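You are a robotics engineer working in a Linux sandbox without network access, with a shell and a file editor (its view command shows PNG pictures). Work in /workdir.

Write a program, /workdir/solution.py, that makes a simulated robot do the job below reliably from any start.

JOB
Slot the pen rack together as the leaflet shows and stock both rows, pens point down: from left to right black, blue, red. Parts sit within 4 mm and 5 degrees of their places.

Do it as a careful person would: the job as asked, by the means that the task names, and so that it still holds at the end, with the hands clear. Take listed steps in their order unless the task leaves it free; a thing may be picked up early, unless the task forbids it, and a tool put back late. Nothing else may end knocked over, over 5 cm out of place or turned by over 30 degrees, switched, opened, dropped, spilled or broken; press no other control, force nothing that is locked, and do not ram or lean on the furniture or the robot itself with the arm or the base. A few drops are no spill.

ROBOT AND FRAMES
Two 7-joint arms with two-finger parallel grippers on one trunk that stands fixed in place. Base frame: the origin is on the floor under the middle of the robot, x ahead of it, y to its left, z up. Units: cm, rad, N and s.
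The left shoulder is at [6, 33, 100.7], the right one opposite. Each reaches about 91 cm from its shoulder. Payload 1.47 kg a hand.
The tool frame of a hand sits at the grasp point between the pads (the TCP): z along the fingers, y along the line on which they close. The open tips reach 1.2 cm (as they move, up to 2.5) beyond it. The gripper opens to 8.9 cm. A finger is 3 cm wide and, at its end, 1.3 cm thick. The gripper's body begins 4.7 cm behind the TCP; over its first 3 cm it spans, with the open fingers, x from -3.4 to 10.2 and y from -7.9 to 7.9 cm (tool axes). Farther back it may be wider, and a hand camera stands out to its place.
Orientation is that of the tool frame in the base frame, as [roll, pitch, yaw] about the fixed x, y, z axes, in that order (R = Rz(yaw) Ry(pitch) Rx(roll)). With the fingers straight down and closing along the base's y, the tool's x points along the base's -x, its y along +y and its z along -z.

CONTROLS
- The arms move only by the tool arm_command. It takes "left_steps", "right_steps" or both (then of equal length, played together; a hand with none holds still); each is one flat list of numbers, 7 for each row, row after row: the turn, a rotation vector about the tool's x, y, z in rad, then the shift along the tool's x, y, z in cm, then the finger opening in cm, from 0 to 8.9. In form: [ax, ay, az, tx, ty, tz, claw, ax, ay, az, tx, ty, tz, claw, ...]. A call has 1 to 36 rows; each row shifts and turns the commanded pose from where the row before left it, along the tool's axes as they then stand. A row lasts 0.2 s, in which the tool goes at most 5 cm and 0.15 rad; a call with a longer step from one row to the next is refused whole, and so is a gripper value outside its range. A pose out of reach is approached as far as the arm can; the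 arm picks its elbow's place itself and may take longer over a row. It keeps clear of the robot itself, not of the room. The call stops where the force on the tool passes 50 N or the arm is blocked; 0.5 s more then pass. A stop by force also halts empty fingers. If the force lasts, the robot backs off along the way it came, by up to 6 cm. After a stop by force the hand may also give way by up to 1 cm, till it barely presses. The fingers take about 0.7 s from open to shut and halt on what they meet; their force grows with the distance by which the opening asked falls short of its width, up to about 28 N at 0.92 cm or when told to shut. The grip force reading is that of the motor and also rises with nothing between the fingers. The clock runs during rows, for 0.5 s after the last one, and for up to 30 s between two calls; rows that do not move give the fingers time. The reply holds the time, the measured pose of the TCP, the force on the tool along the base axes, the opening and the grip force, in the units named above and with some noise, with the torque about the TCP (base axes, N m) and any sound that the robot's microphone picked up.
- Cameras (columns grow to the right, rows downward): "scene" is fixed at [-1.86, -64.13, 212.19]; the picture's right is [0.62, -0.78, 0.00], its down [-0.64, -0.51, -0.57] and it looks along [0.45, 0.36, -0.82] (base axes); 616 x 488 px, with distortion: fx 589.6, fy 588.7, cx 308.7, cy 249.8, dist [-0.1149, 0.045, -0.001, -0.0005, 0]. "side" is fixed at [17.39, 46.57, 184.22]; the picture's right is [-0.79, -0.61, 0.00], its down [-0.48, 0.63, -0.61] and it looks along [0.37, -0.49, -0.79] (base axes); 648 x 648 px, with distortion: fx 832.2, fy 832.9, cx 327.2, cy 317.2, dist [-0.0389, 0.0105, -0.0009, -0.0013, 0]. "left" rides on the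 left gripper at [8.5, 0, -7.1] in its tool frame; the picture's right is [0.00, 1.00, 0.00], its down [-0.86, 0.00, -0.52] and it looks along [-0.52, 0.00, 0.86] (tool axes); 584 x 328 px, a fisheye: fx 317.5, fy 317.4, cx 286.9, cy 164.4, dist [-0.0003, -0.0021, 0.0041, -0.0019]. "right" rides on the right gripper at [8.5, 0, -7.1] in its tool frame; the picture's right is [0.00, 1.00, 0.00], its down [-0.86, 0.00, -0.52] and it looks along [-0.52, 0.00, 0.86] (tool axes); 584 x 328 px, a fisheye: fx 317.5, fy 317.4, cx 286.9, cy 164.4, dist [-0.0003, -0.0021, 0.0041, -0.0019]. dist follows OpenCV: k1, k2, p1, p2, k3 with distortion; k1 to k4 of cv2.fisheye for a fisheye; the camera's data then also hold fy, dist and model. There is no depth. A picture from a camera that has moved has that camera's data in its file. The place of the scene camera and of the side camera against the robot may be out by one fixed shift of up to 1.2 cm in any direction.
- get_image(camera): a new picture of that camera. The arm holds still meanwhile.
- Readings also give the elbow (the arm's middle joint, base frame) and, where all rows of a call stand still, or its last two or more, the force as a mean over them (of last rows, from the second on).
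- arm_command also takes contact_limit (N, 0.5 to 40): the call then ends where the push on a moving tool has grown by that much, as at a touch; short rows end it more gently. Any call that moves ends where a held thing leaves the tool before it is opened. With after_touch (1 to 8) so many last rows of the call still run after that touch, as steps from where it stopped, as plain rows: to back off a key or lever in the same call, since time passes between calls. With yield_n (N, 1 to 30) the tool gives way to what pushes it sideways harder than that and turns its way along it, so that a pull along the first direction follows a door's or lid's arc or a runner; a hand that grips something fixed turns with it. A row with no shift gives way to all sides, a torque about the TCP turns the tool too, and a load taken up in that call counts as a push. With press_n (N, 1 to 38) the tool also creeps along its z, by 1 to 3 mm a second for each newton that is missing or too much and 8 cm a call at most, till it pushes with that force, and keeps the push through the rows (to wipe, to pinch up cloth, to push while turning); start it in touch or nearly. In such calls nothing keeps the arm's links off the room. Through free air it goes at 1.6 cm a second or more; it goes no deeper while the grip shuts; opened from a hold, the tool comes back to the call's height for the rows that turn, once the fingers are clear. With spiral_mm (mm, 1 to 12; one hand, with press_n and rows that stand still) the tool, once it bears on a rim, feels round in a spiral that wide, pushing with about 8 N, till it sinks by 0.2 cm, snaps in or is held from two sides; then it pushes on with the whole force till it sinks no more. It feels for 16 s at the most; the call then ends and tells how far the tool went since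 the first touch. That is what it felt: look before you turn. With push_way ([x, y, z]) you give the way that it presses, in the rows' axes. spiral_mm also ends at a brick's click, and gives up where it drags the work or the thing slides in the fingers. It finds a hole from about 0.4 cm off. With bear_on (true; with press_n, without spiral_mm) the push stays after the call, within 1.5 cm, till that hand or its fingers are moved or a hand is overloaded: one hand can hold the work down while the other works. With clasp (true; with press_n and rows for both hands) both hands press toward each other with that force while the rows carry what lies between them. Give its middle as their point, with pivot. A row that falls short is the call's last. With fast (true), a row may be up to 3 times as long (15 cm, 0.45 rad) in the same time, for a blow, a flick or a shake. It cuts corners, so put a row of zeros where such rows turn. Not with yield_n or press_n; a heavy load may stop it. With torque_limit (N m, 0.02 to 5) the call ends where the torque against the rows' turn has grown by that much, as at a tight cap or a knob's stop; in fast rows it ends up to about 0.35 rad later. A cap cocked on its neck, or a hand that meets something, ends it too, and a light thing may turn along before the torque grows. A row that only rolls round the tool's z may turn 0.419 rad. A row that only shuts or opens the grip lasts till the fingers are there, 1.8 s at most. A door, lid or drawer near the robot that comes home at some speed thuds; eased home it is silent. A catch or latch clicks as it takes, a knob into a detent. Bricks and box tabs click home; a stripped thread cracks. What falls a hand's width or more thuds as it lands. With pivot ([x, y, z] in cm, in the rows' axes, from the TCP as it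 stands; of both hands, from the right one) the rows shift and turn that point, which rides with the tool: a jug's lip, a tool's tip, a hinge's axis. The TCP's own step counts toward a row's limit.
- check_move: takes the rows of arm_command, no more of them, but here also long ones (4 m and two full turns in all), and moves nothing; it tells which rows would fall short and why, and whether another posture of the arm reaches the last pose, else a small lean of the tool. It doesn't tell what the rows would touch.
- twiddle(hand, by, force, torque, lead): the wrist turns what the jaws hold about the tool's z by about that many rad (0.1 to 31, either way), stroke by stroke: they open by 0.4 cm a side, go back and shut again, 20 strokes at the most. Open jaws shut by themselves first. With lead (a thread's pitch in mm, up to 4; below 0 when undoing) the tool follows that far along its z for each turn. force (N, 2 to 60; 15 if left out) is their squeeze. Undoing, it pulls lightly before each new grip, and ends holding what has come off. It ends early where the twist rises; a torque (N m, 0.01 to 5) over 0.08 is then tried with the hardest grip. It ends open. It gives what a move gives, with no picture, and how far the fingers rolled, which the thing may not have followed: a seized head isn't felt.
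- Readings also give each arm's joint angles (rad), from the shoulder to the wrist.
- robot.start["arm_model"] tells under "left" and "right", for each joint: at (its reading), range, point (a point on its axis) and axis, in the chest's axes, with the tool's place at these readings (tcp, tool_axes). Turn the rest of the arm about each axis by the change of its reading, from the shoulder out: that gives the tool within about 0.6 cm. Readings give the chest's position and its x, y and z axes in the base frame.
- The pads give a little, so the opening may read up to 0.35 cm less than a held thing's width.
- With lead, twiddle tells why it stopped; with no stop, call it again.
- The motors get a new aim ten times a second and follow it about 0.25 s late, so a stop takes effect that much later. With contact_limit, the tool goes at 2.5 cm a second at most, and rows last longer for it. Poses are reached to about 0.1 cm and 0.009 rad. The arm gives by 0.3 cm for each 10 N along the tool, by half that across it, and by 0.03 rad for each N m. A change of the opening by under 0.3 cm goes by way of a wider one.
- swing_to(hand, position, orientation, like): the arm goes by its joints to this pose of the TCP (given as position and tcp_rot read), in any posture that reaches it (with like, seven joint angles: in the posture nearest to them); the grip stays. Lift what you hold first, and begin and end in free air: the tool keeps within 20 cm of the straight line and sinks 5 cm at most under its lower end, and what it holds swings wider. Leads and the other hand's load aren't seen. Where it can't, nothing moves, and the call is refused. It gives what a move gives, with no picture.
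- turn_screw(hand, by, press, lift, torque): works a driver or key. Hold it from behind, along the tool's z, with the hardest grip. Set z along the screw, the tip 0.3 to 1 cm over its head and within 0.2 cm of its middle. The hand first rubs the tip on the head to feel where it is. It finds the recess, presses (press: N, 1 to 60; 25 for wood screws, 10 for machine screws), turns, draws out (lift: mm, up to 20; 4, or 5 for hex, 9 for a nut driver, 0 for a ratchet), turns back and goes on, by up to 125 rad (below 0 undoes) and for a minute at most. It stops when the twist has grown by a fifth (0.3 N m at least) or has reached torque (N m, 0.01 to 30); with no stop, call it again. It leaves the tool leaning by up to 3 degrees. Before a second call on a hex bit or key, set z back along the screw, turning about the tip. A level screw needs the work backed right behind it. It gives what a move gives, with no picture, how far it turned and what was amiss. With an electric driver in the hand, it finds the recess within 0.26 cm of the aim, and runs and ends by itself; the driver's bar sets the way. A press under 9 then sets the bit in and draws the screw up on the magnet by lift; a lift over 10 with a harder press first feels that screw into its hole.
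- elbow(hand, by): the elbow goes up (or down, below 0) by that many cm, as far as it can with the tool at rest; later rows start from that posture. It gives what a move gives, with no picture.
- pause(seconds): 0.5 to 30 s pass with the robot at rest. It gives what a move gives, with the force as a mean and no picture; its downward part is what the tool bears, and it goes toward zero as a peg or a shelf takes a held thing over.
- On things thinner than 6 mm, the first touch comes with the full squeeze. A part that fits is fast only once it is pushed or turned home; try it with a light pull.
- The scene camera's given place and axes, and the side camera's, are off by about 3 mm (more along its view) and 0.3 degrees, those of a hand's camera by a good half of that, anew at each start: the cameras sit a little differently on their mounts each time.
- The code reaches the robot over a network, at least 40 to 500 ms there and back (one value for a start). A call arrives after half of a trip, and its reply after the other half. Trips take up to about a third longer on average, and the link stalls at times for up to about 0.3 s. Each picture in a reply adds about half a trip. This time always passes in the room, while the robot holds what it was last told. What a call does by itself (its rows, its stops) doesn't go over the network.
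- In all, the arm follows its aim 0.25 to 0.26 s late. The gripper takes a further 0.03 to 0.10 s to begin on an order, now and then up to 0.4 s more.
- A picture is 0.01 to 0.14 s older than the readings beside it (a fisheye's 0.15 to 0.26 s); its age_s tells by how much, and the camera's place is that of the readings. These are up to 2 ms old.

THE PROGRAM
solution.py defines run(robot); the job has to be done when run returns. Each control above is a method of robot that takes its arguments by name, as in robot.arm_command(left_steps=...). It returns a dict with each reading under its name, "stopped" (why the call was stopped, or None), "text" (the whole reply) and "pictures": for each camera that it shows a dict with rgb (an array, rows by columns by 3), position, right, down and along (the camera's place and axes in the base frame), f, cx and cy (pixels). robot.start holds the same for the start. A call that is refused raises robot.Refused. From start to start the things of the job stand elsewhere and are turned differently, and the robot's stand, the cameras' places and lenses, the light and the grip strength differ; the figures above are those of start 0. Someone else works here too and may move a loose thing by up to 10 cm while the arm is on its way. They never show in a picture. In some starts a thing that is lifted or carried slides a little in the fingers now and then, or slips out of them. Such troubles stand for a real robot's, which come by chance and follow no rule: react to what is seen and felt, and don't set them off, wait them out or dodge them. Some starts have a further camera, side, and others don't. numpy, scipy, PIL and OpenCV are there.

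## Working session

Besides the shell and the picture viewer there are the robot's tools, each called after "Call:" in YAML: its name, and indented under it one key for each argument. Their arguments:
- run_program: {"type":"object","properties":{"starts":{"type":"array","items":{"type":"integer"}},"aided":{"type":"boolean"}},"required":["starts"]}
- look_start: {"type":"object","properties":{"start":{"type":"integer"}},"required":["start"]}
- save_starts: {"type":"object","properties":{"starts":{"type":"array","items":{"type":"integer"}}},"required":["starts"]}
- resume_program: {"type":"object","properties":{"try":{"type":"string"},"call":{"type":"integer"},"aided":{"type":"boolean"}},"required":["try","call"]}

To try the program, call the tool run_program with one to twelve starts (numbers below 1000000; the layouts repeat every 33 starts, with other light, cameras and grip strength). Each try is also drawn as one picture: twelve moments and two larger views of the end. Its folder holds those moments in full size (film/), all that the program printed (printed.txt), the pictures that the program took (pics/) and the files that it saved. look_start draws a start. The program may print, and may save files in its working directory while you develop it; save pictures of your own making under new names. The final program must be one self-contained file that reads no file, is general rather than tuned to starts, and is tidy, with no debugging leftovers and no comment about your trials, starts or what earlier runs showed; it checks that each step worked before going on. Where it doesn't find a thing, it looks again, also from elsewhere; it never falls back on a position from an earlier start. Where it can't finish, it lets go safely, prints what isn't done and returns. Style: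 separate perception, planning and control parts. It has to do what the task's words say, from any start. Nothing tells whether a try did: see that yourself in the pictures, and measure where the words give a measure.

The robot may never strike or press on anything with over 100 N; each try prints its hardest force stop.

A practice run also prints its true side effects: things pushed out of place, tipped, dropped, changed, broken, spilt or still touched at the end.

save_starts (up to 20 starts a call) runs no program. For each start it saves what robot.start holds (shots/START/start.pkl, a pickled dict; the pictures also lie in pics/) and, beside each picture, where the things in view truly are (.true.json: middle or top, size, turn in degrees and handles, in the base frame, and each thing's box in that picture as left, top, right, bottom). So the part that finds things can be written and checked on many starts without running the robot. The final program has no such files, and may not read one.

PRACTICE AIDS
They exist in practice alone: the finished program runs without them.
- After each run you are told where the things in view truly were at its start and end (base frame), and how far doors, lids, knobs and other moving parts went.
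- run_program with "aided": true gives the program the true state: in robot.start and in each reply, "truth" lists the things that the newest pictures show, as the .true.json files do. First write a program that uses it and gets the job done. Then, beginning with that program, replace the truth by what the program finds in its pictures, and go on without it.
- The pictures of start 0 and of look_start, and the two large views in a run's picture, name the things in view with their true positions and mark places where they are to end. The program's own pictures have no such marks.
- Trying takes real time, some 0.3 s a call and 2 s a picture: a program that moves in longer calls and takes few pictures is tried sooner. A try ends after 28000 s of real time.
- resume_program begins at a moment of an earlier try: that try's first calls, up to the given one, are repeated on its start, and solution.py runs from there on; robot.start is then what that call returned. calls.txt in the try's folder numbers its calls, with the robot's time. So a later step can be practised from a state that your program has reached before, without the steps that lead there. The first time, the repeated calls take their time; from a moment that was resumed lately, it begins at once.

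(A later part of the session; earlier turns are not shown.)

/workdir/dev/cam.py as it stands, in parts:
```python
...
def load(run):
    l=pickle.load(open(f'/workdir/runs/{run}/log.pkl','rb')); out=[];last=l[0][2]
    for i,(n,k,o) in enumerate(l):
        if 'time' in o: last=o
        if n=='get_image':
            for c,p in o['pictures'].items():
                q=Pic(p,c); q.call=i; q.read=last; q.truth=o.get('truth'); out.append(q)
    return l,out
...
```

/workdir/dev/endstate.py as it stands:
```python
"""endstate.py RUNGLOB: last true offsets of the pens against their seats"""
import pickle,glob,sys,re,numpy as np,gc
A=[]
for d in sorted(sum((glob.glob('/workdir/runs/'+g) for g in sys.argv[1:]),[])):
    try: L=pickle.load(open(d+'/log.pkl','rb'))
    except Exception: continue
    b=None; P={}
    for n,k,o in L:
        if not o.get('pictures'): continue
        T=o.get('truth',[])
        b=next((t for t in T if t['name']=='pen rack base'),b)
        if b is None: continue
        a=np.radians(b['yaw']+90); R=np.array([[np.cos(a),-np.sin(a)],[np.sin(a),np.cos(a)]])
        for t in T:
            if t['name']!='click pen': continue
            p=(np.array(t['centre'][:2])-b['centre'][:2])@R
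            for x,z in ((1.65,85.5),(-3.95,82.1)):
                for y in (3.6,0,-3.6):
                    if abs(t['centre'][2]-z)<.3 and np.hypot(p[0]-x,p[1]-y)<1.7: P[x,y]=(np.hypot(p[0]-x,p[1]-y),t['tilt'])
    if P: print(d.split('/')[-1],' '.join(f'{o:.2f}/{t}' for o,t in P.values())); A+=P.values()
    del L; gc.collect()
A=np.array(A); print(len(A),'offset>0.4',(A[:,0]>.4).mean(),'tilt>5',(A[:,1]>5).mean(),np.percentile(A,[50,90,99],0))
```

Call:
run_program:
  starts: [63,64,65,66,67,68,69,70,71,72]
  aided: true

```text
start 63: the program ran to its end; ended at 2075 s after 1000 calls; force stops 0; side effects: none; picture: runs/027_start63/film.png
truly, at the start (base frame, cm): side panel middle [53.6, 24.8, 80.8], turned -2.0 degrees; hole plate middle [74.3, 2.1, 75.4], turned -86.0 degrees; side panel middle [58.1, 24.6, 80.8], turned 178.0 degrees; hole plate middle [80.5, 2.6, 75.4], turned -86.0 degrees; header panel middle [62.9, 24.4, 80.8], turned -92.0 degrees; click pen middle [59.2, -17.0, 81.7], turned -60.0 degrees; click pen middle [61.4, -20.5, 81.7], turned 10.0 degrees; click pen middle [63.4, -24.0, 81.7], turned 80.0 degrees; click pen middle [63.2, -14.4, 81.7], turned 150.0 degrees; click pen middle [65.3, -18.2, 81.7], turned -140.0 degrees; click pen middle [67.6, -21.8, 81.7], turned -70.0 degrees; panel holder middle [58.1, 24.6, 75.0], turned -92.0 degrees; pen rack base middle [61.0, 2.0, 76.7], turned -90.0 degrees
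truly, at the end (base frame, cm): side panel middle [60.8, -4.6, 80.8], turned -90.0 degrees; hole plate middle [56.9, 2.0, 80.2], turned -90.0 degrees; side panel middle [60.9, 8.6, 80.8], turned -90.0 degrees; hole plate middle [62.5, 2.0, 83.6], turned -90.0 degrees; header panel middle [65.9, 2.0, 89.0], turned -90.0 degrees; click pen middle [62.7, -1.5, 85.5], turned -15.0 degrees; click pen middle [57.1, 5.6, 82.1], turned 9.0 degrees; click pen middle [62.3, 1.5, 85.5], turned -15.0 degrees; click pen middle [56.9, 1.9, 82.1], turned 150.0 degrees; click pen middle [57.2, -1.8, 82.1], turned 54.0 degrees; click pen middle [62.2, 5.7, 85.5], turned 154.0 degrees; arm sleeve pack middle [33.0, 70.0, 98.1], turned -6.0 degrees; arm sleeve pack middle [17.0, 70.0, 98.1], turned -1.0 degrees; panel holder middle [58.1, 24.6, 75.0], turned -92.0 degrees
Trouble: the right arm fell short of its goal.
Trouble: the blue pen of the back row does not sit in its place.
Trouble: the blue pen of the back row does not sit in its place.
Trouble: the red pen of the back row does not sit in its place.
The rack is put together and stocked.

start 64: the program ran to its end; ended at 1217 s after 601 calls; force stops 0; side effects: none; picture: runs/027_start64/film.png
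truly, at the start (base frame, cm): side panel middle [67.5, 30.5, 80.8], turned -27.0 degrees; hole plate middle [74.8, -4.6, 75.4], turned -95.0 degrees; side panel middle [71.6, 28.5, 80.8], turned 153.0 degrees; hole plate middle [81.0, -5.1, 75.4], turned -95.0 degrees; header panel middle [75.9, 26.3, 80.8], turned -117.0 degrees; click pen middle [57.7, -20.2, 81.7], turned -85.0 degrees; click pen middle [58.2, -24.2, 81.7], turned -15.0 degrees; click pen middle [58.5, -28.3, 81.7], turned 55.0 degrees; click pen middle [62.4, -19.5, 81.7], turned 125.0 degrees; click pen middle [62.7, -23.8, 81.7], turned -165.0 degrees; click pen middle [63.2, -28.1, 81.7], turned -95.0 degrees; arm sleeve pack middle [31.3, 70.7, 97.7]; arm sleeve pack middle [17.0, 70.0, 98.1], turned -2.0 degrees; arm sleeve pack middle [1.0, 70.0, 98.1], turned 4.0 degrees; date bag middle [31.0, 70.6, 65.4], turned 3.0 degrees
truly, at the end (base frame, cm): side panel middle [60.9, -4.6, 80.8], turned -90.0 degrees; hole plate middle [62.5, 2.0, 83.6], turned -90.0 degrees; side panel middle [60.9, 8.6, 80.8], turned -90.0 degrees; hole plate middle [56.9, 2.0, 80.2], turned -90.0 degrees; header panel middle [65.9, 2.0, 89.0], turned -90.0 degrees; click pen middle [62.9, -1.3, 85.5], turned -15.0 degrees; click pen middle [57.2, 5.3, 82.1], turned -22.0 degrees; click pen middle [62.3, 2.4, 85.5], turned -13.0 degrees; click pen middle [56.5, 2.0, 82.1], turned 150.0 degrees; click pen middle [56.7, -1.2, 82.1], turned 63.0 degrees; click pen middle [62.1, 5.9, 85.5], turned 158.0 degrees; arm sleeve pack middle [31.3, 70.6, 97.6]; arm sleeve pack middle [16.9, 70.1, 98.1], turned -2.0 degrees; pen block middle [60.4, -24.0, 76.5], turned -85.0 degrees
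The rack is put together and stocked.

start 65: the program ran to its end; ended at 2456 s after 1038 calls; force stops 0; side effects: none; picture: runs/027_start65/film.png
truly, at the start (base frame, cm): side panel middle [58.2, 20.0, 80.8], turned -10.0 degrees; hole plate middle [75.3, -5.1, 75.4], turned -96.0 degrees; side panel middle [62.7, 19.2, 80.8], turned 170.0 degrees; hole plate middle [81.5, -5.7, 75.4], turned -96.0 degrees; header panel middle [67.5, 18.4, 80.8], turned -100.0 degrees; click pen middle [52.1, -24.3, 81.7], turned -76.0 degrees; click pen middle [53.2, -28.2, 81.7], turned -6.0 degrees; click pen middle [54.1, -32.2, 81.7], turned 64.0 degrees; click pen middle [56.6, -22.9, 81.7], turned 134.0 degrees; click pen middle [57.6, -27.1, 81.7], turned -156.0 degrees; click pen middle [58.8, -31.3, 81.7], turned -86.0 degrees; arm sleeve pack middle [33.0, 60.0, 98.1], turned -6.0 degrees; arm sleeve pack middle [17.0, 60.0, 98.1], turned -1.0 degrees; pen block middle [55.4, -27.6, 76.5], turned -76.0 degrees; pen rack base middle [61.0, -8.0, 76.7], turned -90.0 degrees; date bag middle [31.0, 60.6, 65.4], turned 3.0 degrees
truly, at the end (base frame, cm): side panel middle [60.9, -14.3, 80.8], turned -90.0 degrees; hole plate middle [62.6, -7.4, 83.7], turned -90.0 degrees; side panel middle [60.9, -1.1, 80.8], turned -90.0 degrees; hole plate middle [57.0, -7.7, 80.3], turned -90.0 degrees; header panel middle [66.0, -7.5, 89.1], turned -90.0 degrees; click pen middle [63.0, -10.5, 85.4], turned 30.0 degrees; click pen middle [57.0, -3.8, 82.1], turned -5.0 degrees; click pen middle [57.3, -8.1, 82.1], turned -78.0 degrees; click pen middle [62.7, -7.1, 85.5], turned -151.0 degrees; click pen middle [56.7, -11.0, 82.1], turned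 -38.0 degrees; click pen middle [62.4, -3.2, 85.3], turned 157.0 degrees; arm sleeve pack middle [33.0, 60.0, 98.1], turned -6.0 degrees; arm sleeve pack middle [17.0, 60.0, 98.1], turned -1.0 degrees; pen block middle [55.4, -27.7, 76.5], turned -76.0 degrees
Trouble: the pen and the rack do not show as they should.
Trouble: the black pen of the back row does not sit in its place.
Trouble: the black pen of the back row does not sit in its place.
Trouble: the red pen of the back row does not sit in its place.
Trouble: the blue pen of the back row does not sit in its place.
Trouble: the black pen of the back row does not sit in its place.
Trouble: the black pen of the back row does not sit in its place.
Trouble: the black pen of the back row does not sit in its place.
Not in place: black pen of the back row.

start 66: the program ran to its end; ended at 1047 s after 590 calls; force stops 0; side effects: none; picture: runs/027_start66/film.png
truly, at the start (base frame, cm): side panel middle [63.3, 18.5, 80.8], turned -18.0 degrees; hole plate middle [78.7, -13.7, 75.4], turned -98.0 degrees; side panel middle [67.6, 17.2, 80.8], turned 162.0 degrees; hole plate middle [84.8, -14.5, 75.4], turned -98.0 degrees; header panel middle [72.2, 15.7, 80.8], turned -108.0 degrees; click pen middle [61.3, -31.6, 81.7], turned -59.0 degrees; click pen middle [63.5, -35.1, 81.7], turned 11.0 degrees; click pen middle [65.6, -38.6, 81.7], turned 81.0 degrees; click pen middle [65.2, -29.0, 81.7], turned 151.0 degrees; click pen middle [67.4, -32.7, 81.7], turned -139.0 degrees; click pen middle [69.7, -36.4, 81.7], turned -69.0 degrees; arm sleeve pack middle [38.0, 60.0, 98.1], turned -6.0 degrees; arm sleeve pack middle [22.0, 60.0, 98.1], turned -1.0 degrees; date bag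 middle [36.0, 60.6, 65.4], turned 3.0 degrees
truly, at the end (base frame, cm): side panel middle [65.9, -14.6, 80.8], turned -90.0 degrees; hole plate middle [67.5, -8.0, 83.6], turned -90.0 degrees; side panel middle [65.9, -1.4, 80.8], turned -90.0 degrees; hole plate middle [61.9, -8.0, 80.2], turned -90.0 degrees; header panel middle [70.9, -8.1, 89.0], turned -90.0 degrees; click pen middle [67.8, -11.3, 85.5], turned 1.0 degrees; click pen middle [62.2, -4.2, 82.1], turned 10.0 degrees; click pen middle [67.1, -7.7, 85.5], turned 151.0 degrees; click pen middle [62.0, -7.9, 82.1], turned 149.0 degrees; click pen middle [62.1, -11.2, 82.1], turned 115.0 degrees; click pen middle [67.2, -4.8, 85.5], turned -116.0 degrees; arm sleeve pack middle [38.0, 60.0, 98.1], turned -6.0 degrees; arm sleeve pack middle [22.0, 60.0, 98.1], turned -1.0 degrees; pen block middle [65.6, -33.7, 76.5], turned -60.0 degrees
The rack is put together and stocked.

start 67: the program ran to its end; ended at 862 s after 522 calls; force stops 0; side effects: none; picture: runs/027_start67/film.png
truly, at the start (base frame, cm): side panel middle [57.1, 26.6, 80.8], turned 0.0 degrees; hole plate middle [72.9, -3.1, 75.4], turned -94.0 degrees; side panel middle [61.6, 26.6, 80.8], turned -180.0 degrees; hole plate middle [79.1, -3.5, 75.4], turned -94.0 degrees; header panel middle [66.5, 26.6, 80.8], turned -90.0 degrees; click pen middle [57.8, -13.7, 81.7], turned -115.0 degrees; click pen middle [56.2, -17.5, 81.7], turned -45.0 degrees; click pen middle [54.5, -21.1, 81.7], turned 25.0 degrees; click pen middle [62.2, -15.5, 81.7], turned 95.0 degrees; click pen middle [60.3, -19.4, 81.7], turned 165.0 degrees; click pen middle [58.6, -23.3, 81.7], turned -125.0 degrees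; pen block middle [58.3, -18.4, 76.5], turned -115.0 degrees; panel holder middle [61.6, 26.6, 75.0], turned -90.0 degrees; pen rack base middle [61.0, 2.0, 76.7], turned -90.0 degrees
truly, at the end (base frame, cm): side panel middle [61.0, -4.6, 80.8], turned -90.0 degrees; hole plate middle [62.5, 1.9, 83.6], turned -90.0 degrees; side panel middle [60.9, 8.6, 80.8], turned -90.0 degrees; hole plate middle [57.0, 2.0, 80.2], turned -90.0 degrees; header panel middle [66.0, 2.0, 89.0], turned -90.0 degrees; click pen middle [62.9, -1.6, 85.5], turned -29.0 degrees; click pen middle [57.0, 5.3, 82.1], turned -22.0 degrees; click pen middle [62.9, 1.6, 85.5], turned -37.0 degrees; click pen middle [56.7, 2.4, 82.1], turned 75.0 degrees; click pen middle [57.3, -1.8, 82.1], turned 55.0 degrees; click pen middle [62.5, 5.5, 85.5], turned 149.0 degrees; arm sleeve pack middle [33.0, 70.0, 98.1], turned -6.0 degrees; arm sleeve pack middle [17.0, 70.0, 98.1], turned -1.0 degrees; panel holder middle [61.6, 26.6, 75.0], turned -90.0 degrees
The rack is put together and stocked.

start 68: the program ran to its end; ended at 1092 s after 654 calls; force stops 0; side effects: none; picture: runs/027_start68/film.png
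truly, at the start (base frame, cm): side panel middle [65.6, 23.8, 80.8], turned -2.0 degrees; hole plate middle [74.5, -0.9, 75.4], turned -96.0 degrees; side panel middle [70.1, 23.6, 80.8], turned 178.0 degrees; hole plate middle [80.6, -1.5, 75.4], turned -96.0 degrees; header panel middle [74.9, 23.4, 80.8], turned -92.0 degrees; click pen middle [58.0, -19.0, 81.7], turned -118.0 degrees; click pen middle [56.2, -22.7, 81.7], turned -48.0 degrees; click pen middle [54.2, -26.3, 81.7], turned 22.0 degrees; click pen middle [62.3, -21.1, 81.7], turned 92.0 degrees; click pen middle [60.2, -24.9, 81.7], turned 162.0 degrees; click pen middle [58.3, -28.7, 81.7], turned -128.0 degrees; pen rack base middle [61.0, 2.0, 76.7], turned -90.0 degrees; panel holder middle [70.1, 23.6, 75.0], turned -92.0 degrees
truly, at the end (base frame, cm): side panel middle [60.9, -4.6, 80.8], turned -90.0 degrees; hole plate middle [62.5, 2.0, 83.6], turned -90.0 degrees; side panel middle [60.9, 8.6, 80.8], turned -90.0 degrees; hole plate middle [57.0, 1.9, 80.2], turned -90.0 degrees; header panel middle [65.9, 2.0, 89.0], turned -90.0 degrees; click pen middle [62.4, -1.9, 85.5], turned 2.0 degrees; click pen middle [57.3, 5.7, 82.1], turned -51.0 degrees; click pen middle [62.3, 2.3, 85.5], turned 34.0 degrees; click pen middle [56.7, 1.8, 82.1], turned 103.0 degrees; click pen middle [56.8, -1.3, 82.1], turned 55.0 degrees; click pen middle [62.1, 5.9, 85.5], turned 159.0 degrees; arm sleeve pack middle [33.0, 70.0, 98.1], turned -6.0 degrees; arm sleeve pack middle [17.0, 70.0, 98.1], turned -1.0 degrees; pen block middle [58.1, -23.7, 76.5], turned -119.0 degrees
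Trouble: the front hole plate does not go in.
The rack is put together and stocked.

start 69: the program ran to its end; ended at 2887 s after 1201 calls; force stops 0; side effects: none; picture: runs/027_start69/film.png
truly, at the start (base frame, cm): side panel middle [59.8, 19.1, 80.8], turned -8.0 degrees; hole plate middle [75.3, -7.1, 75.4], turned -83.0 degrees; side panel middle [64.2, 18.5, 80.8], turned 172.0 degrees; hole plate middle [81.5, -6.3, 75.4], turned -83.0 degrees; header panel middle [69.0, 17.8, 80.8], turned -98.0 degrees; click pen middle [63.4, -22.2, 81.7], turned -70.0 degrees; click pen middle [64.9, -26.0, 81.7], turned 0.0 degrees; click pen middle [66.2, -29.8, 81.7], turned 70.0 degrees; click pen middle [67.8, -20.3, 81.7], turned 140.0 degrees; click pen middle [69.2, -24.4, 81.7], turned -150.0 degrees; click pen middle [70.7, -28.4, 81.7], turned -80.0 degrees; panel holder middle [64.2, 18.5, 75.0], turned -98.0 degrees; pen rack base middle [61.0, -3.0, 76.7], turned -90.0 degrees
truly, at the end (base frame, cm): side panel middle [60.9, -9.9, 80.8], turned -90.0 degrees; hole plate middle [62.5, -3.5, 83.7], turned -90.0 degrees; side panel middle [61.0, 3.3, 80.8], turned -90.0 degrees; hole plate middle [56.9, -3.3, 80.3], turned -90.0 degrees; header panel middle [66.0, -3.5, 89.1], turned -90.0 degrees; click pen middle [62.9, -7.7, 85.3], turned -44.0 degrees; click pen middle [62.6, 0.4, 85.5], turned 48.0 degrees; click pen middle [62.2, -3.9, 85.3], turned 70.0 degrees; click pen middle [57.2, -3.1, 82.1], turned -70.0 degrees; click pen middle [56.5, -7.5, 81.9], turned -75.0 degrees; click pen middle [57.2, -0.2, 82.0], turned -41.0 degrees; panel holder middle [64.2, 18.5, 75.0], turned -98.0 degrees
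Trouble: the right arm stopped in row 3 (right hand): the held thing left the tool; the commanded pose is now the measured one.
Trouble: the red pen of the back row does not sit in its place.
Trouble: the fingers met something on the way to the pen.
Trouble: the red pen of the back row does not sit in its place.
Trouble: the pen is not where it was.
ENDOFLOG cpu cap

start 70: the program ran to its end; ended at 2085 s after 995 calls; force stops 0; side effects: none; picture: runs/027_start70/film.png
truly, at the start (base frame, cm): side panel middle [60.6, 28.5, 80.8], turned 19.0 degrees; hole plate middle [81.5, 1.0, 75.4], turned -71.0 degrees; side panel middle [64.8, 30.0, 80.8], turned -161.0 degrees; hole plate middle [87.4, 3.0, 75.4], turned -71.0 degrees; header panel middle [69.4, 31.5, 80.8], turned -71.0 degrees; click pen middle [63.5, -11.6, 81.7], turned -100.0 degrees; click pen middle [63.0, -15.7, 81.7], turned -30.0 degrees; click pen middle [62.3, -19.7, 81.7], turned 40.0 degrees; click pen middle [68.2, -12.2, 81.7], turned 110.0 degrees; click pen middle [67.5, -16.4, 81.7], turned -180.0 degrees; click pen middle [66.9, -20.7, 81.7], turned -110.0 degrees; arm sleeve pack middle [38.0, 75.0, 97.6]; arm sleeve pack middle [22.0, 75.0, 98.1], turned -1.0 degrees; date bag middle [36.0, 75.6, 65.4], turned 3.0 degrees; date bag middle [11.6, 75.9, 65.4], turned -2.0 degrees; pen block middle [65.2, -16.0, 76.5], turned -100.0 degrees
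truly, at the end (base frame, cm): side panel middle [66.0, 0.4, 80.8], turned -90.0 degrees; hole plate middle [62.1, 7.1, 80.2], turned -90.0 degrees; side panel middle [66.0, 13.6, 80.8], turned -90.0 degrees; hole plate middle [67.6, 7.0, 83.6], turned -90.0 degrees; header panel middle [71.0, 7.1, 89.0], turned -90.0 degrees; click pen middle [68.1, 3.7, 85.4], turned 3.0 degrees; click pen middle [62.5, 10.3, 82.1], turned -25.0 degrees; click pen middle [67.2, 7.5, 85.4], turned 75.0 degrees; click pen middle [62.3, 7.5, 82.1], turned 118.0 degrees; click pen middle [62.5, 3.9, 82.0], turned 45.0 degrees; click pen middle [67.1, 10.3, 85.4], turned 136.0 degrees; arm sleeve pack middle [38.0, 75.0, 97.6]; arm sleeve pack middle [22.0, 75.0, 98.1], turned -1.0 degrees; panel holder middle [64.7, 29.9, 75.0], turned -71.0 degrees
Trouble: the pen and the rack do not show as they should.
Trouble: the fingers met something on the way to the pen.
Trouble: the fingers met something on the way to the pen.
Trouble: the fingers met something on the way to the pen.
Trouble: the pen is not where it was.
The rack is put together and stocked.

start 71: the program ran to its end; ended at 1078 s after 617 calls; force stops 0; side effects: none; picture: runs/027_start71/film.png
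truly, at the start (base frame, cm): side panel middle [61.4, 35.1, 80.8], turned 8.0 degrees; hole plate middle [82.8, 17.7, 75.4], turned -76.0 degrees; side panel middle [65.9, 35.7, 80.8], turned -172.0 degrees; hole plate middle [88.8, 19.3, 75.4], turned -76.0 degrees; header panel middle [70.7, 36.4, 80.8], turned -82.0 degrees; click pen middle [61.1, -1.8, 81.7], turned -98.0 degrees; click pen middle [60.7, -5.9, 81.7], turned -28.0 degrees; click pen middle [60.0, -9.9, 81.7], turned 42.0 degrees; click pen middle [65.8, -2.3, 81.7], turned 112.0 degrees; click pen middle [65.2, -6.6, 81.7], turned -178.0 degrees; click pen middle [64.7, -10.8, 81.7], turned -108.0 degrees; arm sleeve pack middle [22.0, 80.0, 98.1], turned -1.0 degrees; arm sleeve pack middle [38.0, 80.0, 98.1], turned -6.0 degrees; arm sleeve pack middle [6.0, 80.0, 98.1], turned 4.0 degrees
truly, at the end (base frame, cm): side panel middle [66.0, 5.4, 80.8], turned -90.0 degrees; hole plate middle [62.0, 11.9, 80.2], turned -90.0 degrees; side panel middle [65.9, 18.6, 80.8], turned -90.0 degrees; hole plate middle [67.6, 11.9, 83.6], turned -89.0 degrees; header panel middle [71.0, 12.0, 89.0], turned -89.0 degrees; click pen middle [61.7, 7.9, 82.1], turned -104.0 degrees; click pen middle [62.4, 15.2, 82.1], turned 7.0 degrees; click pen middle [67.7, 12.0, 85.5], turned -22.0 degrees; click pen middle [62.1, 11.7, 82.1], turned 125.0 degrees; click pen middle [67.9, 8.2, 85.5], turned 85.0 degrees; click pen middle [67.1, 15.8, 85.5], turned 156.0 degrees; arm sleeve pack middle [38.0, 80.0, 98.1], turned -6.0 degrees; arm sleeve pack middle [22.0, 80.0, 98.1], turned -1.0 degrees; panel holder middle [65.9, 35.7, 75.0], turned -82.0 degrees
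The rack is put together and stocked.

start 72: the program ran to its end; ended at 1062 s after 542 calls; force stops 0; side effects: none; picture: runs/027_start72/film.png
truly, at the start (base frame, cm): side panel middle [63.8, 31.0, 80.8], turned -20.0 degrees; hole plate middle [79.6, -3.4, 75.4], turned -90.0 degrees; side panel middle [68.0, 29.5, 80.8], turned 160.0 degrees; hole plate middle [85.8, -3.4, 75.4], turned -90.0 degrees; header panel middle [72.6, 27.9, 80.8], turned -110.0 degrees; click pen middle [66.0, -7.4, 81.7], turned -101.0 degrees; click pen middle [65.4, -11.4, 81.7], turned -31.0 degrees; click pen middle [64.6, -15.4, 81.7], turned 39.0 degrees; click pen middle [70.7, -8.0, 81.7], turned 109.0 degrees; click pen middle [69.9, -12.2, 81.7], turned 179.0 degrees; click pen middle [69.2, -16.5, 81.7], turned -111.0 degrees; panel holder middle [68.0, 29.5, 75.0], turned -110.0 degrees; pen rack base middle [66.0, 7.0, 76.7], turned -90.0 degrees
truly, at the end (base frame, cm): side panel middle [66.0, 13.6, 80.8], turned -90.0 degrees; hole plate middle [62.0, 7.0, 80.2], turned -90.0 degrees; side panel middle [65.9, 0.4, 80.8], turned -90.0 degrees; hole plate middle [67.6, 7.0, 83.6], turned -90.0 degrees; header panel middle [63.1, 26.9, 76.2], turned -165.0 degrees; click pen middle [66.0, -7.4, 81.7], turned -101.0 degrees; click pen middle [65.4, -11.4, 81.7], turned -31.0 degrees; click pen middle [64.6, -15.4, 81.7], turned 39.0 degrees; click pen middle [70.7, -8.0, 81.7], turned 109.0 degrees; click pen middle [69.9, -12.2, 81.7], turned 179.0 degrees; click pen middle [69.2, -16.5, 81.7], turned -111.0 degrees; arm sleeve pack middle [38.0, 75.0, 98.1], turned -6.0 degrees
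Trouble: the hole plate has left the left hand.
Trouble: the hole plate is not where it was.
Trouble: the hole plate has left the left hand.
Trouble: the header has left the left hand.
Trouble: no part for the header is to be seen within reach.
Trouble: no part for the header is to be seen within reach.
Trouble: no part for the header is to be seen within reach.
Trouble: no part for the header is to be seen within reach.
Trouble: no part for the header is to be seen within reach.
Trouble: no part for the header is to be seen within reach.
Not in place: header, black pen of the back row, blue pen of the back row, red pen of the back row, black pen of the front row, blue pen of the front row, red pen of the front row.
```

```bash
cd /workdir && for s in 63 65 69 70; do echo "== $s"; grep -h "variant\|TROUBLE\|SEATED\|SQUARE\|SHEARED\|STANDUP\|AUDIT\|FOUND\|HANDOVER\|cpu" runs/027_start$s/notes.txt | cut -c1-170; done; grep -h " cpu " runs/027*/notes.txt
```

```text
== 63
[0 0s] variant 0
[103 186s] SEATED right side panel
[149 255s] SEATED left side panel
[192 311s] SEATED back hole plate
[235 364s] SEATED front hole plate
[278 431s] SEATED header
[313 493s] SEATED black pen of the back row
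[348 549s] SEATED blue pen of the back row
[383 604s] SEATED red pen of the back row
[418 664s] SEATED red pen of the front row
[456 728s] SEATED blue pen of the front row
[493 791s] SEATED black pen of the front row
[510 832s] SHEARED 1 0.034428252623803335
[510 832s] AUDIT
[558 956s] SQUARE right -0.5423815770051017 [  65.95   -8.06   95.64 -180.     -0.01   -0.31]
[569 995s] SQUARED -0.5423815770051017
[569 995s] AUDIT
[585 1036s] STANDUP black pen of the back row 6.072504639312017
[607 1086s] TROUBLE the right arm fell short of its goal
[645 1155s] FOUND pen black [62.49  5.47 78.44  5.36 -1.43 -5.31] astray False base black pen of the back row
[645 1155s] AUDIT
[677 1233s] TROUBLE the blue pen of the back row does not sit in its place
[713 1296s] FOUND pen blue [62.6   2.63 78.43 12.68 -3.37  0.23] astray False base blue pen of the back row
[713 1296s] AUDIT
[763 1408s] TROUBLE the blue pen of the back row does not sit in its place
[800 1484s] FOUND pen blue [62.67  2.62 78.44 12.65 -3.36 -2.14] astray False base blue pen of the back row
[800 1484s] AUDIT
[834 1591s] TROUBLE the red pen of the back row does not sit in its place
[869 1672s] FOUND pen red [62.5  -1.06 78.45 12.38  3.29 -5.88] astray False base red pen of the back row
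[869 1672s] AUDIT
[888 1746s] SQUARE right -0.44213890483706364 [  65.95   -8.05   95.65 -179.97   -0.03   -0.2 ]
[901 1799s] SQUARED -0.03331950664765726
[901 1799s] AUDIT
[918 1858s] STANDUP black pen of the back row 5.980570527351701
[942 1917s] AUDIT
[959 1976s] STANDUP red pen of the back row 7.590168678923446
[981 2018s] AUDIT
[1000 2075s] cpu 542 rss 516
== 65
[0 0s] variant 2
[96 195s] SEATED right side panel
[139 264s] SEATED left side panel
[182 330s] SEATED front hole plate
[229 416s] SEATED back hole plate
[268 488s] SEATED header
[303 552s] SEATED black pen of the back row
[339 617s] SEATED blue pen of the back row
[377 686s] SEATED red pen of the back row
[412 753s] SEATED red pen of the front row
[447 823s] SEATED blue pen of the front row
[476 884s] TROUBLE the pen and the rack do not show as they should
[512 969s] SEATED black pen of the front row
[514 969s] AUDIT
[565 1110s] TROUBLE the black pen of the back row does not sit in its place
[593 1174s] FOUND pen black [ 62.66  -4.92  78.49 -13.73   0.     5.66] astray False base black pen of the back row
[593 1174s] AUDIT
[628 1284s] TROUBLE the black pen of the back row does not sit in its place
[683 1420s] FOUND pen black [ 62.61  -5.01  78.47 -13.79   0.     3.38] astray False base black pen of the back row
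[683 1420s] AUDIT
[735 1593s] TROUBLE the red pen of the back row does not sit in its place
[770 1675s] FOUND pen black [ 62.76  -5.04  78.34 -13.86  -3.67  -6.63] astray False base black pen of the back row
[776 1701s] FOUND pen red [ 62.41 -11.71  78.41  -8.78   5.04   4.91] astray False base red pen of the back row
[776 1701s] AUDIT
[827 1842s] TROUBLE the blue pen of the back row does not sit in its place
[862 1923s] FOUND pen black [ 62.66  -4.94  78.47 -13.63   0.     5.43] astray False base black pen of the back row
[869 1959s] FOUND pen blue [62.55 -8.05 78.46 -8.49  2.27 -1.19] astray False base blue pen of the back row
[869 1959s] AUDIT
[906 2082s] TROUBLE the black pen of the back row does not sit in its place
[926 2131s] FOUND pen black [ 62.68  -4.94  78.49 -13.72   0.     6.39] astray False base black pen of the back row
[926 2131s] AUDIT
[978 2276s] TROUBLE the black pen of the back row does not sit in its place
[999 2324s] FOUND pen black [ 62.66  -4.94  78.5  -13.76   0.     5.56] astray False base black pen of the back row
[999 2324s] AUDIT
[1036 2446s] TROUBLE the black pen of the back row does not sit in its place
[1038 2456s] cpu 716 rss 552
== 69
[0 0s] variant 0
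[96 213s] SEATED right side panel
[142 293s] SEATED left side panel
[185 360s] SEATED front hole plate
[228 431s] SEATED back hole plate
[272 514s] SEATED header
[307 586s] SEATED black pen of the back row
[342 654s] SEATED blue pen of the back row
[386 731s] SEATED red pen of the back row
[422 801s] SEATED red pen of the front row
[459 873s] SEATED blue pen of the front row
[494 944s] SEATED black pen of the front row
[505 964s] TROUBLE the right arm stopped in row 3 (right hand): the held thing left the tool; the commanded pose is now the measured one
[589 1162s] AUDIT
[707 1451s] TROUBLE the red pen of the back row does not sit in its place
[772 1602s] FOUND pen black [62.7   1.13 78.43 13.98 -3.7  -4.33] astray False base black pen of the back row
[801 1693s] FOUND pen black [ 61.94  -2.71  79.62  -0.   -78.81  66.15] astray True None None
[807 1722s] FOUND pen blue [ 59.06  -1.03  76.11   0.   -37.47  46.64] astray True None None
[813 1755s] FOUND pen red [57.44 -6.1  75.04 12.2  -6.96 -6.48] astray False base red pen of the front row
[842 1844s] FOUND pen red [62.41 -6.1  78.41 13.39  3.55 -3.27] astray False base red pen of the back row
[842 1844s] SQUARE right -0.5823121695708706 [ 66.09 -13.05  95.64 180.     5.     0.01]
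[853 1892s] SQUARED -0.20833929529077055
[869 1934s] TROUBLE the fingers met something on the way to the pen
[893 1990s] FOUND pen black [ 62.03  -2.53  79.62  -0.   -78.87  64.48] astray True None None
[899 2015s] FOUND pen blue [ 59.06  -0.83  76.08   0.   -37.51  46.46] astray True None None
[936 2118s] SEATED blue pen of the front row
[938 2118s] SQUARE right -0.6509523956565308 [  66.03  -12.92   95.63 -179.98    5.      0.42]
[951 2160s] SQUARED -0.6509523956565308
[990 2265s] SEATED black pen of the front row
[992 2265s] AUDIT
[1011 2330s] STANDUP black pen of the back row 9.295936744965653
[1033 2389s] AUDIT
[1086 2563s] TROUBLE the red pen of the back row does not sit in its place
[1122 2659s] FOUND pen blue [63.   -2.42 78.46 12.86 -7.32 -0.22] astray False base blue pen of the back row
[1129 2695s] FOUND pen red [62.31 -6.08 78.44 13.09  3.47  3.07] astray False base red pen of the back row
[1129 2695s] AUDIT
[1182 2838s] STANDUP red pen of the back row 13.544637960115994
[1187 2856s] TROUBLE the pen is not where it was
[1201 2886s] cpu 750 rss 574
== 70
[0 0s] variant 1
[149 269s] SEATED right side panel
[198 334s] SEATED left side panel
[241 397s] SEATED front hole plate
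[284 462s] SEATED back hole plate
[331 529s] SEATED header
[367 589s] SEATED black pen of the back row
[402 646s] SEATED blue pen of the back row
[437 701s] SEATED red pen of the back row
[473 768s] SEATED red pen of the front row
[508 827s] SEATED blue pen of the front row
[543 892s] SEATED black pen of the front row
[545 892s] AUDIT
[562 932s] STANDUP black pen of the back row 4.184994857802174
[585 980s] TROUBLE the pen and the rack do not show as they should
[622 1061s] SEATED black pen of the back row
[624 1061s] AUDIT
[691 1216s] SQUARE left 0.5026956816675936 [ 70.84  17.03  95.65 179.99  -4.97   0.12]
[706 1269s] SQUARED 0.5026956816675936
[706 1269s] AUDIT
[736 1348s] SQUARE right -0.40737455319416505 [ 70.62  -2.99  95.61 179.99 -14.97   0.12]
[747 1391s] SQUARED -0.40737455319416505
[747 1391s] AUDIT
[765 1445s] STANDUP black pen of the back row 8.026664823886655
[778 1489s] TROUBLE the fingers met something on the way to the pen
[819 1572s] FOUND pen red [67.07  3.04 78.44 -6.65  6.6   1.12] astray False base red pen of the back row
[819 1572s] AUDIT
[834 1635s] STANDUP blue pen of the back row 10.08498302935481
[846 1676s] TROUBLE the fingers met something on the way to the pen
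[859 1687s] AUDIT
[876 1747s] STANDUP blue pen of the back row 9.967086129005079
[886 1784s] TROUBLE the fingers met something on the way to the pen
[897 1794s] AUDIT
[914 1850s] STANDUP black pen of the front row 4.864922298597832
[938 1919s] AUDIT
[955 1965s] STANDUP red pen of the front row 8.287453408152462
[962 1990s] TROUBLE the pen is not where it was
[975 2003s] AUDIT
[995 2084s] cpu 614 rss 511
[1000 2075s] cpu 542 rss 516
[601 1217s] cpu 226 rss 268
[1038 2456s] cpu 716 rss 552
[590 1047s] cpu 170 rss 258
[522 862s] cpu 152 rss 247
[654 1092s] cpu 200 rss 293
[1201 2886s] cpu 750 rss 574
[995 2084s] cpu 614 rss 511
[617 1078s] cpu 194 rss 331
[542 1062s] cpu 382 rss 532
```

```bash
cd /workdir && python3 dev/shear.py '027_*'; python3 dev/endstate.py '027_*'; for s in 64 66 67 68 71; do echo "== $s"; grep -h "variant\|TROUBLE\|SQUARE\|SHEARED\|STANDUP\|AUDIT\|FOUND\|HANDOVER" runs/027_start$s/notes.txt | cut -c1-170; done
```

```text
027_start63 ba:+0.0 he:+0.0 blP:+0.0 blP:+0.0 reP:+0.0 reP:+0.0 blP:+0.0 blP:+0.0 | end plate [1.6 0. ] hdr [5. 0.]
027_start64 ba:+0.6 he:+0.0 blP:+0.0 blP:+0.0 reP:+0.0 reP:+0.0 blP:+0.0 blP:+0.0 | end plate [1.6 0. ] hdr [5. 0.]
027_start65 ba:+0.0 he:+0.0 blP:+0.0 blP:+0.0 reP:+0.0 reP:+0.0 blP:+0.5 blP:+0.6 | end plate [1.7 0.6] hdr [5.1 0.5]
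027_start66 ba:-0.1 he:+0.0 blP:+0.0 blP:+0.0 reP:+0.0 reP:+0.0 blP:+0.0 blP:+0.0 | end plate [1.6 0. ] hdr [ 5.  -0.1]
027_start67 ba:-0.1 he:-0.1 blP:-0.1 blP:-0.1 reP:-0.1 reP:-0.1 blP:-0.1 blP:-0.1 | end plate [ 1.5 -0.1] hdr [5. 0.]
027_start68 ba:+0.0 he:+0.0 blP:-0.1 blP:+0.0 reP:+0.0 reP:+0.0 blP:+0.0 blP:+0.0 | end plate [1.5 0. ] hdr [4.9 0. ]
027_start69 ba:+0.0 he:+0.0 blP:-0.1 blP:-0.1 reP:+0.0 reP:+0.0 blP:+0.0 blP:+0.0 blP:-0.6 blP:-0.1 | end plate [ 1.6 -0.5] hdr [ 5.1 -0.5]
027_start70 ba:+0.0 he:+0.0 blP:+0.0 blP:+0.0 reP:+0.0 reP:+0.0 blP:+0.0 blP:+0.0 blP:+0.5 | end plate [1.7 0. ] hdr [5.1 0.1]
027_start71 ba:-0.1 he:+0.0 blP:+0.0 blP:+0.0 reP:+0.0 blP:+0.0 blP:+0.0 reP:+0.0 | end plate [ 1.7 -0.1] hdr [5.1 0. ]
027_start72 ba:+0.0 | end plate [1.7 0. ] hdr [nan nan]
027_start63 0.36/0 0.56/8 0.18/0 0.32/3 0.11/0 0.15/0
027_start64 0.54/3 0.47/8 0.46/3 0.47/4 0.45/3 0.39/3
027_start65 1.21/14 0.91/9 1.19/10 0.65/9 0.36/4 0.60/6
027_start66 0.53/4 0.54/4 0.39/4 0.43/4 0.11/0 0.32/0
027_start67 0.18/0 0.47/3 0.25/3 0.32/3 0.53/3 0.30/3
027_start68 0.63/5 0.46/4 0.39/3 0.39/4 0.40/5 0.27/2
027_start69 0.21/0 0.97/15 1.15/14 1.01/13 0.27/4 0.84/10
027_start70 0.54/9 0.61/10 0.63/9 0.74/8 0.61/6 0.63/3
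027_start71 0.49/3 0.15/0 0.40/4 0.34/3 0.60/4 0.56/4
54 offset>0.4 0.6111111111111112 tilt>5 0.2962962962962963 [[ 0.46633814  4.        ]
 [ 0.89013588 10.        ]
 [ 1.19828698 14.47      ]]
== 64
[0 0s] variant 1
[499 939s] AUDIT
[517 992s] STANDUP black pen of the back row 4.186975099336838
[540 1050s] AUDIT
[559 1102s] STANDUP red pen of the front row 4.2966735826750995
[582 1164s] AUDIT
== 66
[0 0s] variant 0
[445 741s] SHEARED -1 0.40280576749284513
[445 741s] SQUARE left 0.40280576749284513 [ 70.65   2.07  95.6  179.99 -15.01  -0.01]
[459 777s] SQUARED 0.0001353876997409742
[568 974s] AUDIT
== 67
[0 0s] variant 1
[503 805s] AUDIT
== 68
[0 0s] variant 2
[252 422s] TROUBLE the front hole plate does not go in
[634 1027s] AUDIT
== 71
[0 0s] variant 2
[511 808s] AUDIT
[529 860s] STANDUP red pen of the back row 5.807532950328601
[553 910s] AUDIT
[570 961s] STANDUP red pen of the front row 4.960264568272973
[597 1021s] AUDIT
```

```bash
cd /workdir && cat > dev/shear2.py <<'E'
"""shear2.py RUN: changes of the true shear, with the notes around them"""
import pickle,glob,sys,re,numpy as np,gc
for run in sys.argv[1:]:
    d='/workdir/runs/'+run; L=pickle.load(open(d+'/log.pkl','rb')); b=None; last=0; out=[]; pi=0
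    for i,(n,k,o) in enumerate(L):
        if not o.get('pictures'): continue
        T=o.get('truth',[]); b=next((t for t in T if t['name']=='pen rack base'),b)
        if b is None: continue
        a=np.radians(b['yaw']+90); R=np.array([[np.cos(a),-np.sin(a)],[np.sin(a),np.cos(a)]])
        for t in T:
            p=(np.array(t['centre'][:2])-b['centre'][:2])@R
            if t['name']=='hole plate' and abs(t['centre'][2]-83.65)<.2 and abs(p[0]-1.65)<.6 and abs(p[1])<1.5:
                if abs(p[1]-last)>.2: out.append(f'{pi}..{i}:{p[1]:+.1f}'); last=p[1]
                pi=i
    print(run,*out); del L
E
python3 dev/shear2.py 027_start{63,64,65,66,67,68,69,70,71}; awk -F'[][ ]' '$2>=412 && $2<=449' runs/027_start65/notes.txt | grep -v "trim\|measure side" | cut -c1-210
```

```text
027_start63 219..224:+0.2 229..231:-0.1 495..507:-0.6 558..566:+0.0 592..597:-0.4 888..897:+0.0
027_start64 0..224:+0.4 225..229:+0.6 261..264:+0.4 265..268:+0.0
027_start65 442..448:+0.5
027_start66 429..441:+0.5 445..456:+0.0
027_start67
027_start68
027_start69 496..510:-0.6 842..850:-0.2 911..919:-0.5 938..948:+0.3 965..973:-0.3 1026..1038:-0.5
027_start70 569..574:+0.2 617..623:+0.5 691..702:-0.4 736..744:+0.0
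027_start71
[412 753s] SEATED red pen of the front row
[414 753s] measure base [60.96 -8.05 73.96 -0.09  0.01  0.08] d [-0.    0.01  0.    0.01 -0.   -0.01] 860 1320 0.65 last 449 696
[414 753s] measure hole plate [57.04 -8.06 80.24 -0.08 -0.78  0.21] d [ 0.01 -0.   -0.01 -0.06 -0.24  0.01] 202 219 0.9 last 88 96
[414 753s] measure hole plate [62.6  -8.02 83.64  0.16  0.11  0.04] d [ 0.   -0.01 -0.   -0.04  0.07  0.02] 229 256 0.88 last 129 134
[414 753s] measure pen [ 57.22 -11.62  75.05  -0.2   -3.88   0.09] d [ 0.05  0.03  0.09 -0.14 -3.82  0.06] 84 107 0.75 last 55 69
[414 753s] HOME red pen of the front row True [0.2  0.03 0.09] [-0.11 -3.89 -0.  ]
[416 759s] l travel 1 [ 40.95  41.94 110.91 179.91  -0.29   0.11] q [ 0.02 -0.4  -0.21  2.02 -0.08  1.51 -0.17]
[416 759s] pick pen right 0.73 [ -0.44   0.    10.62 180.   -20.     0.  ] 1.1 True None
[418 763s] r travel 2 [  51.83  -34.24   94.48 -175.5    -2.69  -42.86] q [ 0.04 -0.07 -0.07  2.21  0.03  0.92  0.69]
[419 763s] measure pen block [ 55.38 -27.61  73.98   0.01   0.    14.11] d [ 0.01  0.05 -0.    0.01  0.   -0.01] 157 221 0.69 last 157 221
[419 763s] measure pen [ 54.05 -32.3   74.57   0.03   0.05  14.11] d [ 0.11  0.11 -0.09  0.26  0.05  0.  ] 66 80 0.78 last 66 80
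[422 769s] r travel 2 [  54.11  -32.75   91.13 -179.97  -19.88   89.32] q [ 0.02  0.13 -0.16  2.07  0.43  1.03 -1.94]
[423 769s] measure pen block [ 55.39 -27.64  73.98  -0.    -0.    14.01] d [ 0.01 -0.02 -0.   -0.01 -0.   -0.1 ] 327 397 0.81 last 156 188
[423 769s] measure pen [ 54.08 -32.34  74.58  -0.09   0.08  14.01] d [ 0.01 -0.02  0.01 -0.11  0.03 -0.  ] 126 160 0.76 last 65 80
[425 775s] r arm_c {'contact_limit': 3.0} [ 54.06 -32.78  85.2 ] F [-0.5 -0.4 -0.2] gap 2.13 
[425 775s] at [-0.02 -0.02 -0.   -0.08 -0.01  0.17] False
[426 776s] gripped 1.03 [-0.2 -0.3 -0.6] [-0.03 -0.02 -0.03 -0.12 -0.01  0.28]
[429 787s] r travel 3 [ 56.9   -7.66  94.85 179.98 -20.11 -59.93] q [ 0.39  0.37  0.24  1.65 -0.47  1.21  1.85]
[432 792s] l travel 1 [  50.89    9.62   95.59 -143.58   30.54  135.5 ] q [0.15 0.14 0.02 2.06 0.9  1.15 1.88]
[433 792s] measure base [60.96 -7.99 74.01 -0.04  0.    0.09] d [-0.01  0.05  0.05  0.05 -0.01  0.01] 936 1378 0.68 last 449 638
[433 792s] measure hole plate [56.99 -8.05 80.33 -0.09 -0.31  0.07] d [-0.03 -0.04  0.03 -0.06  0.48 -0.15] 208 238 0.86 last 124 135
[433 792s] measure hole plate [62.57 -8.   83.7   0.04 -0.81  0.17] d [-0.02 -0.02  0.01 -0.17 -0.91  0.12] 230 250 0.9 last 97 107
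[433 792s] measure pen [ 57.09  -7.91  84.26  -0.17   0.87 -59.96] d [-0.18  0.07  0.07 -0.09  1.    0.  ] 39 64 0.57 last 39 64
[436 795s] measure base [60.95 -7.99 74.   -0.03 -0.01  0.12] d [-0.    0.   -0.01  0.01 -0.01  0.03] 870 1314 0.66 last 449 629
[436 795s] measure hole plate [56.99 -8.05 80.3  -0.04  0.29  0.1 ] d [ 0.    0.   -0.01  0.03  0.61  0.  ] 190 222 0.84 last 112 125
[436 795s] measure hole plate [62.59 -8.   83.68  0.02 -0.11 -0.04] d [ 0.02  0.   -0.01 -0.03  0.72 -0.24] 187 201 0.91 last 101 109
[436 795s] measure pen [ 56.93  -8.02  81.73  -0.02   0.11 -60.02] d [-0.02 -0.04  0.03  0.15  0.04 -0.  ] 38 48 0.72 last 38 48
[436 795s] depths [-2.73]
[440 807s] r arm_c {'contact_limit': 2.0} [56.82 -7.76 88.91] F [-0.4  0.7  0.1] gap 1.03 
[440 807s] peck 0 0 [ 0.07 -0.08 -0.63] [-0.4  0.7  0.1]
[442 807s] measure base [60.96 -8.01 74.   -0.04 -0.02  0.19] d [ 0.01 -0.01 -0.   -0.01 -0.01  0.07] 661 1125 0.58 last 406 593
[442 807s] measure hole plate [57.   -8.13 80.29 -0.02  0.22  0.18] d [-0.   -0.05 -0.01  0.03 -0.06  0.01] 168 205 0.8 last 101 122
[442 807s] measure hole plate [62.6  -8.03 83.67  0.02 -0.01 -0.07] d [ 0.01 -0.02 -0.01  0.01  0.1  -0.1 ] 171 181 0.92 last 99 107
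[442 807s] measure pen [ 57.35  -8.75  78.04   0.39   1.19 -60.01] d [ 0.68 -0.06 -0.33  0.41  1.08 -0.1 ] 68 110 0.59 last 31 41
[442 807s] depths [0.95]
[443 814s] r arm_c {'contact_limit': 2.5} [56.5  -6.86 86.24] F [ 0.1  0.1 -0.8] gap 1.03 
[444 817s] r arm_c {'contact_limit': 2.5} [56.51 -6.88 85.58] F [ 0.6 -0.1  0.6] gap 1.03 stopped in row 9 (right hand): the force on the tool changed by as much as was asked; the commanded pose now lies on the
[444 817s] home 2.5 [ 0.17  0.01 -0.25 -0.08 -0.26 -0.22] [ 0.6 -0.1  0.6]
[447 823s] SEATED blue pen of the front row
[449 823s] measure base [60.94 -8.01 74.02 -0.02  0.01  0.19] d [-0.02  0.    0.02  0.02  0.03 -0.  ] 546 1309 0.42 last 181 648
[449 823s] measure pen [57.09 -7.86 74.82  0.51 -0.48  0.19] d [-0.01  0.3   0.07  0.81 -0.4   0.22] 75 128 0.56 last 33 67
[449 823s] HOME blue pen of the front row True [ 0.08  0.16 -0.18] [ 0.55 -0.46  0.  ]
```

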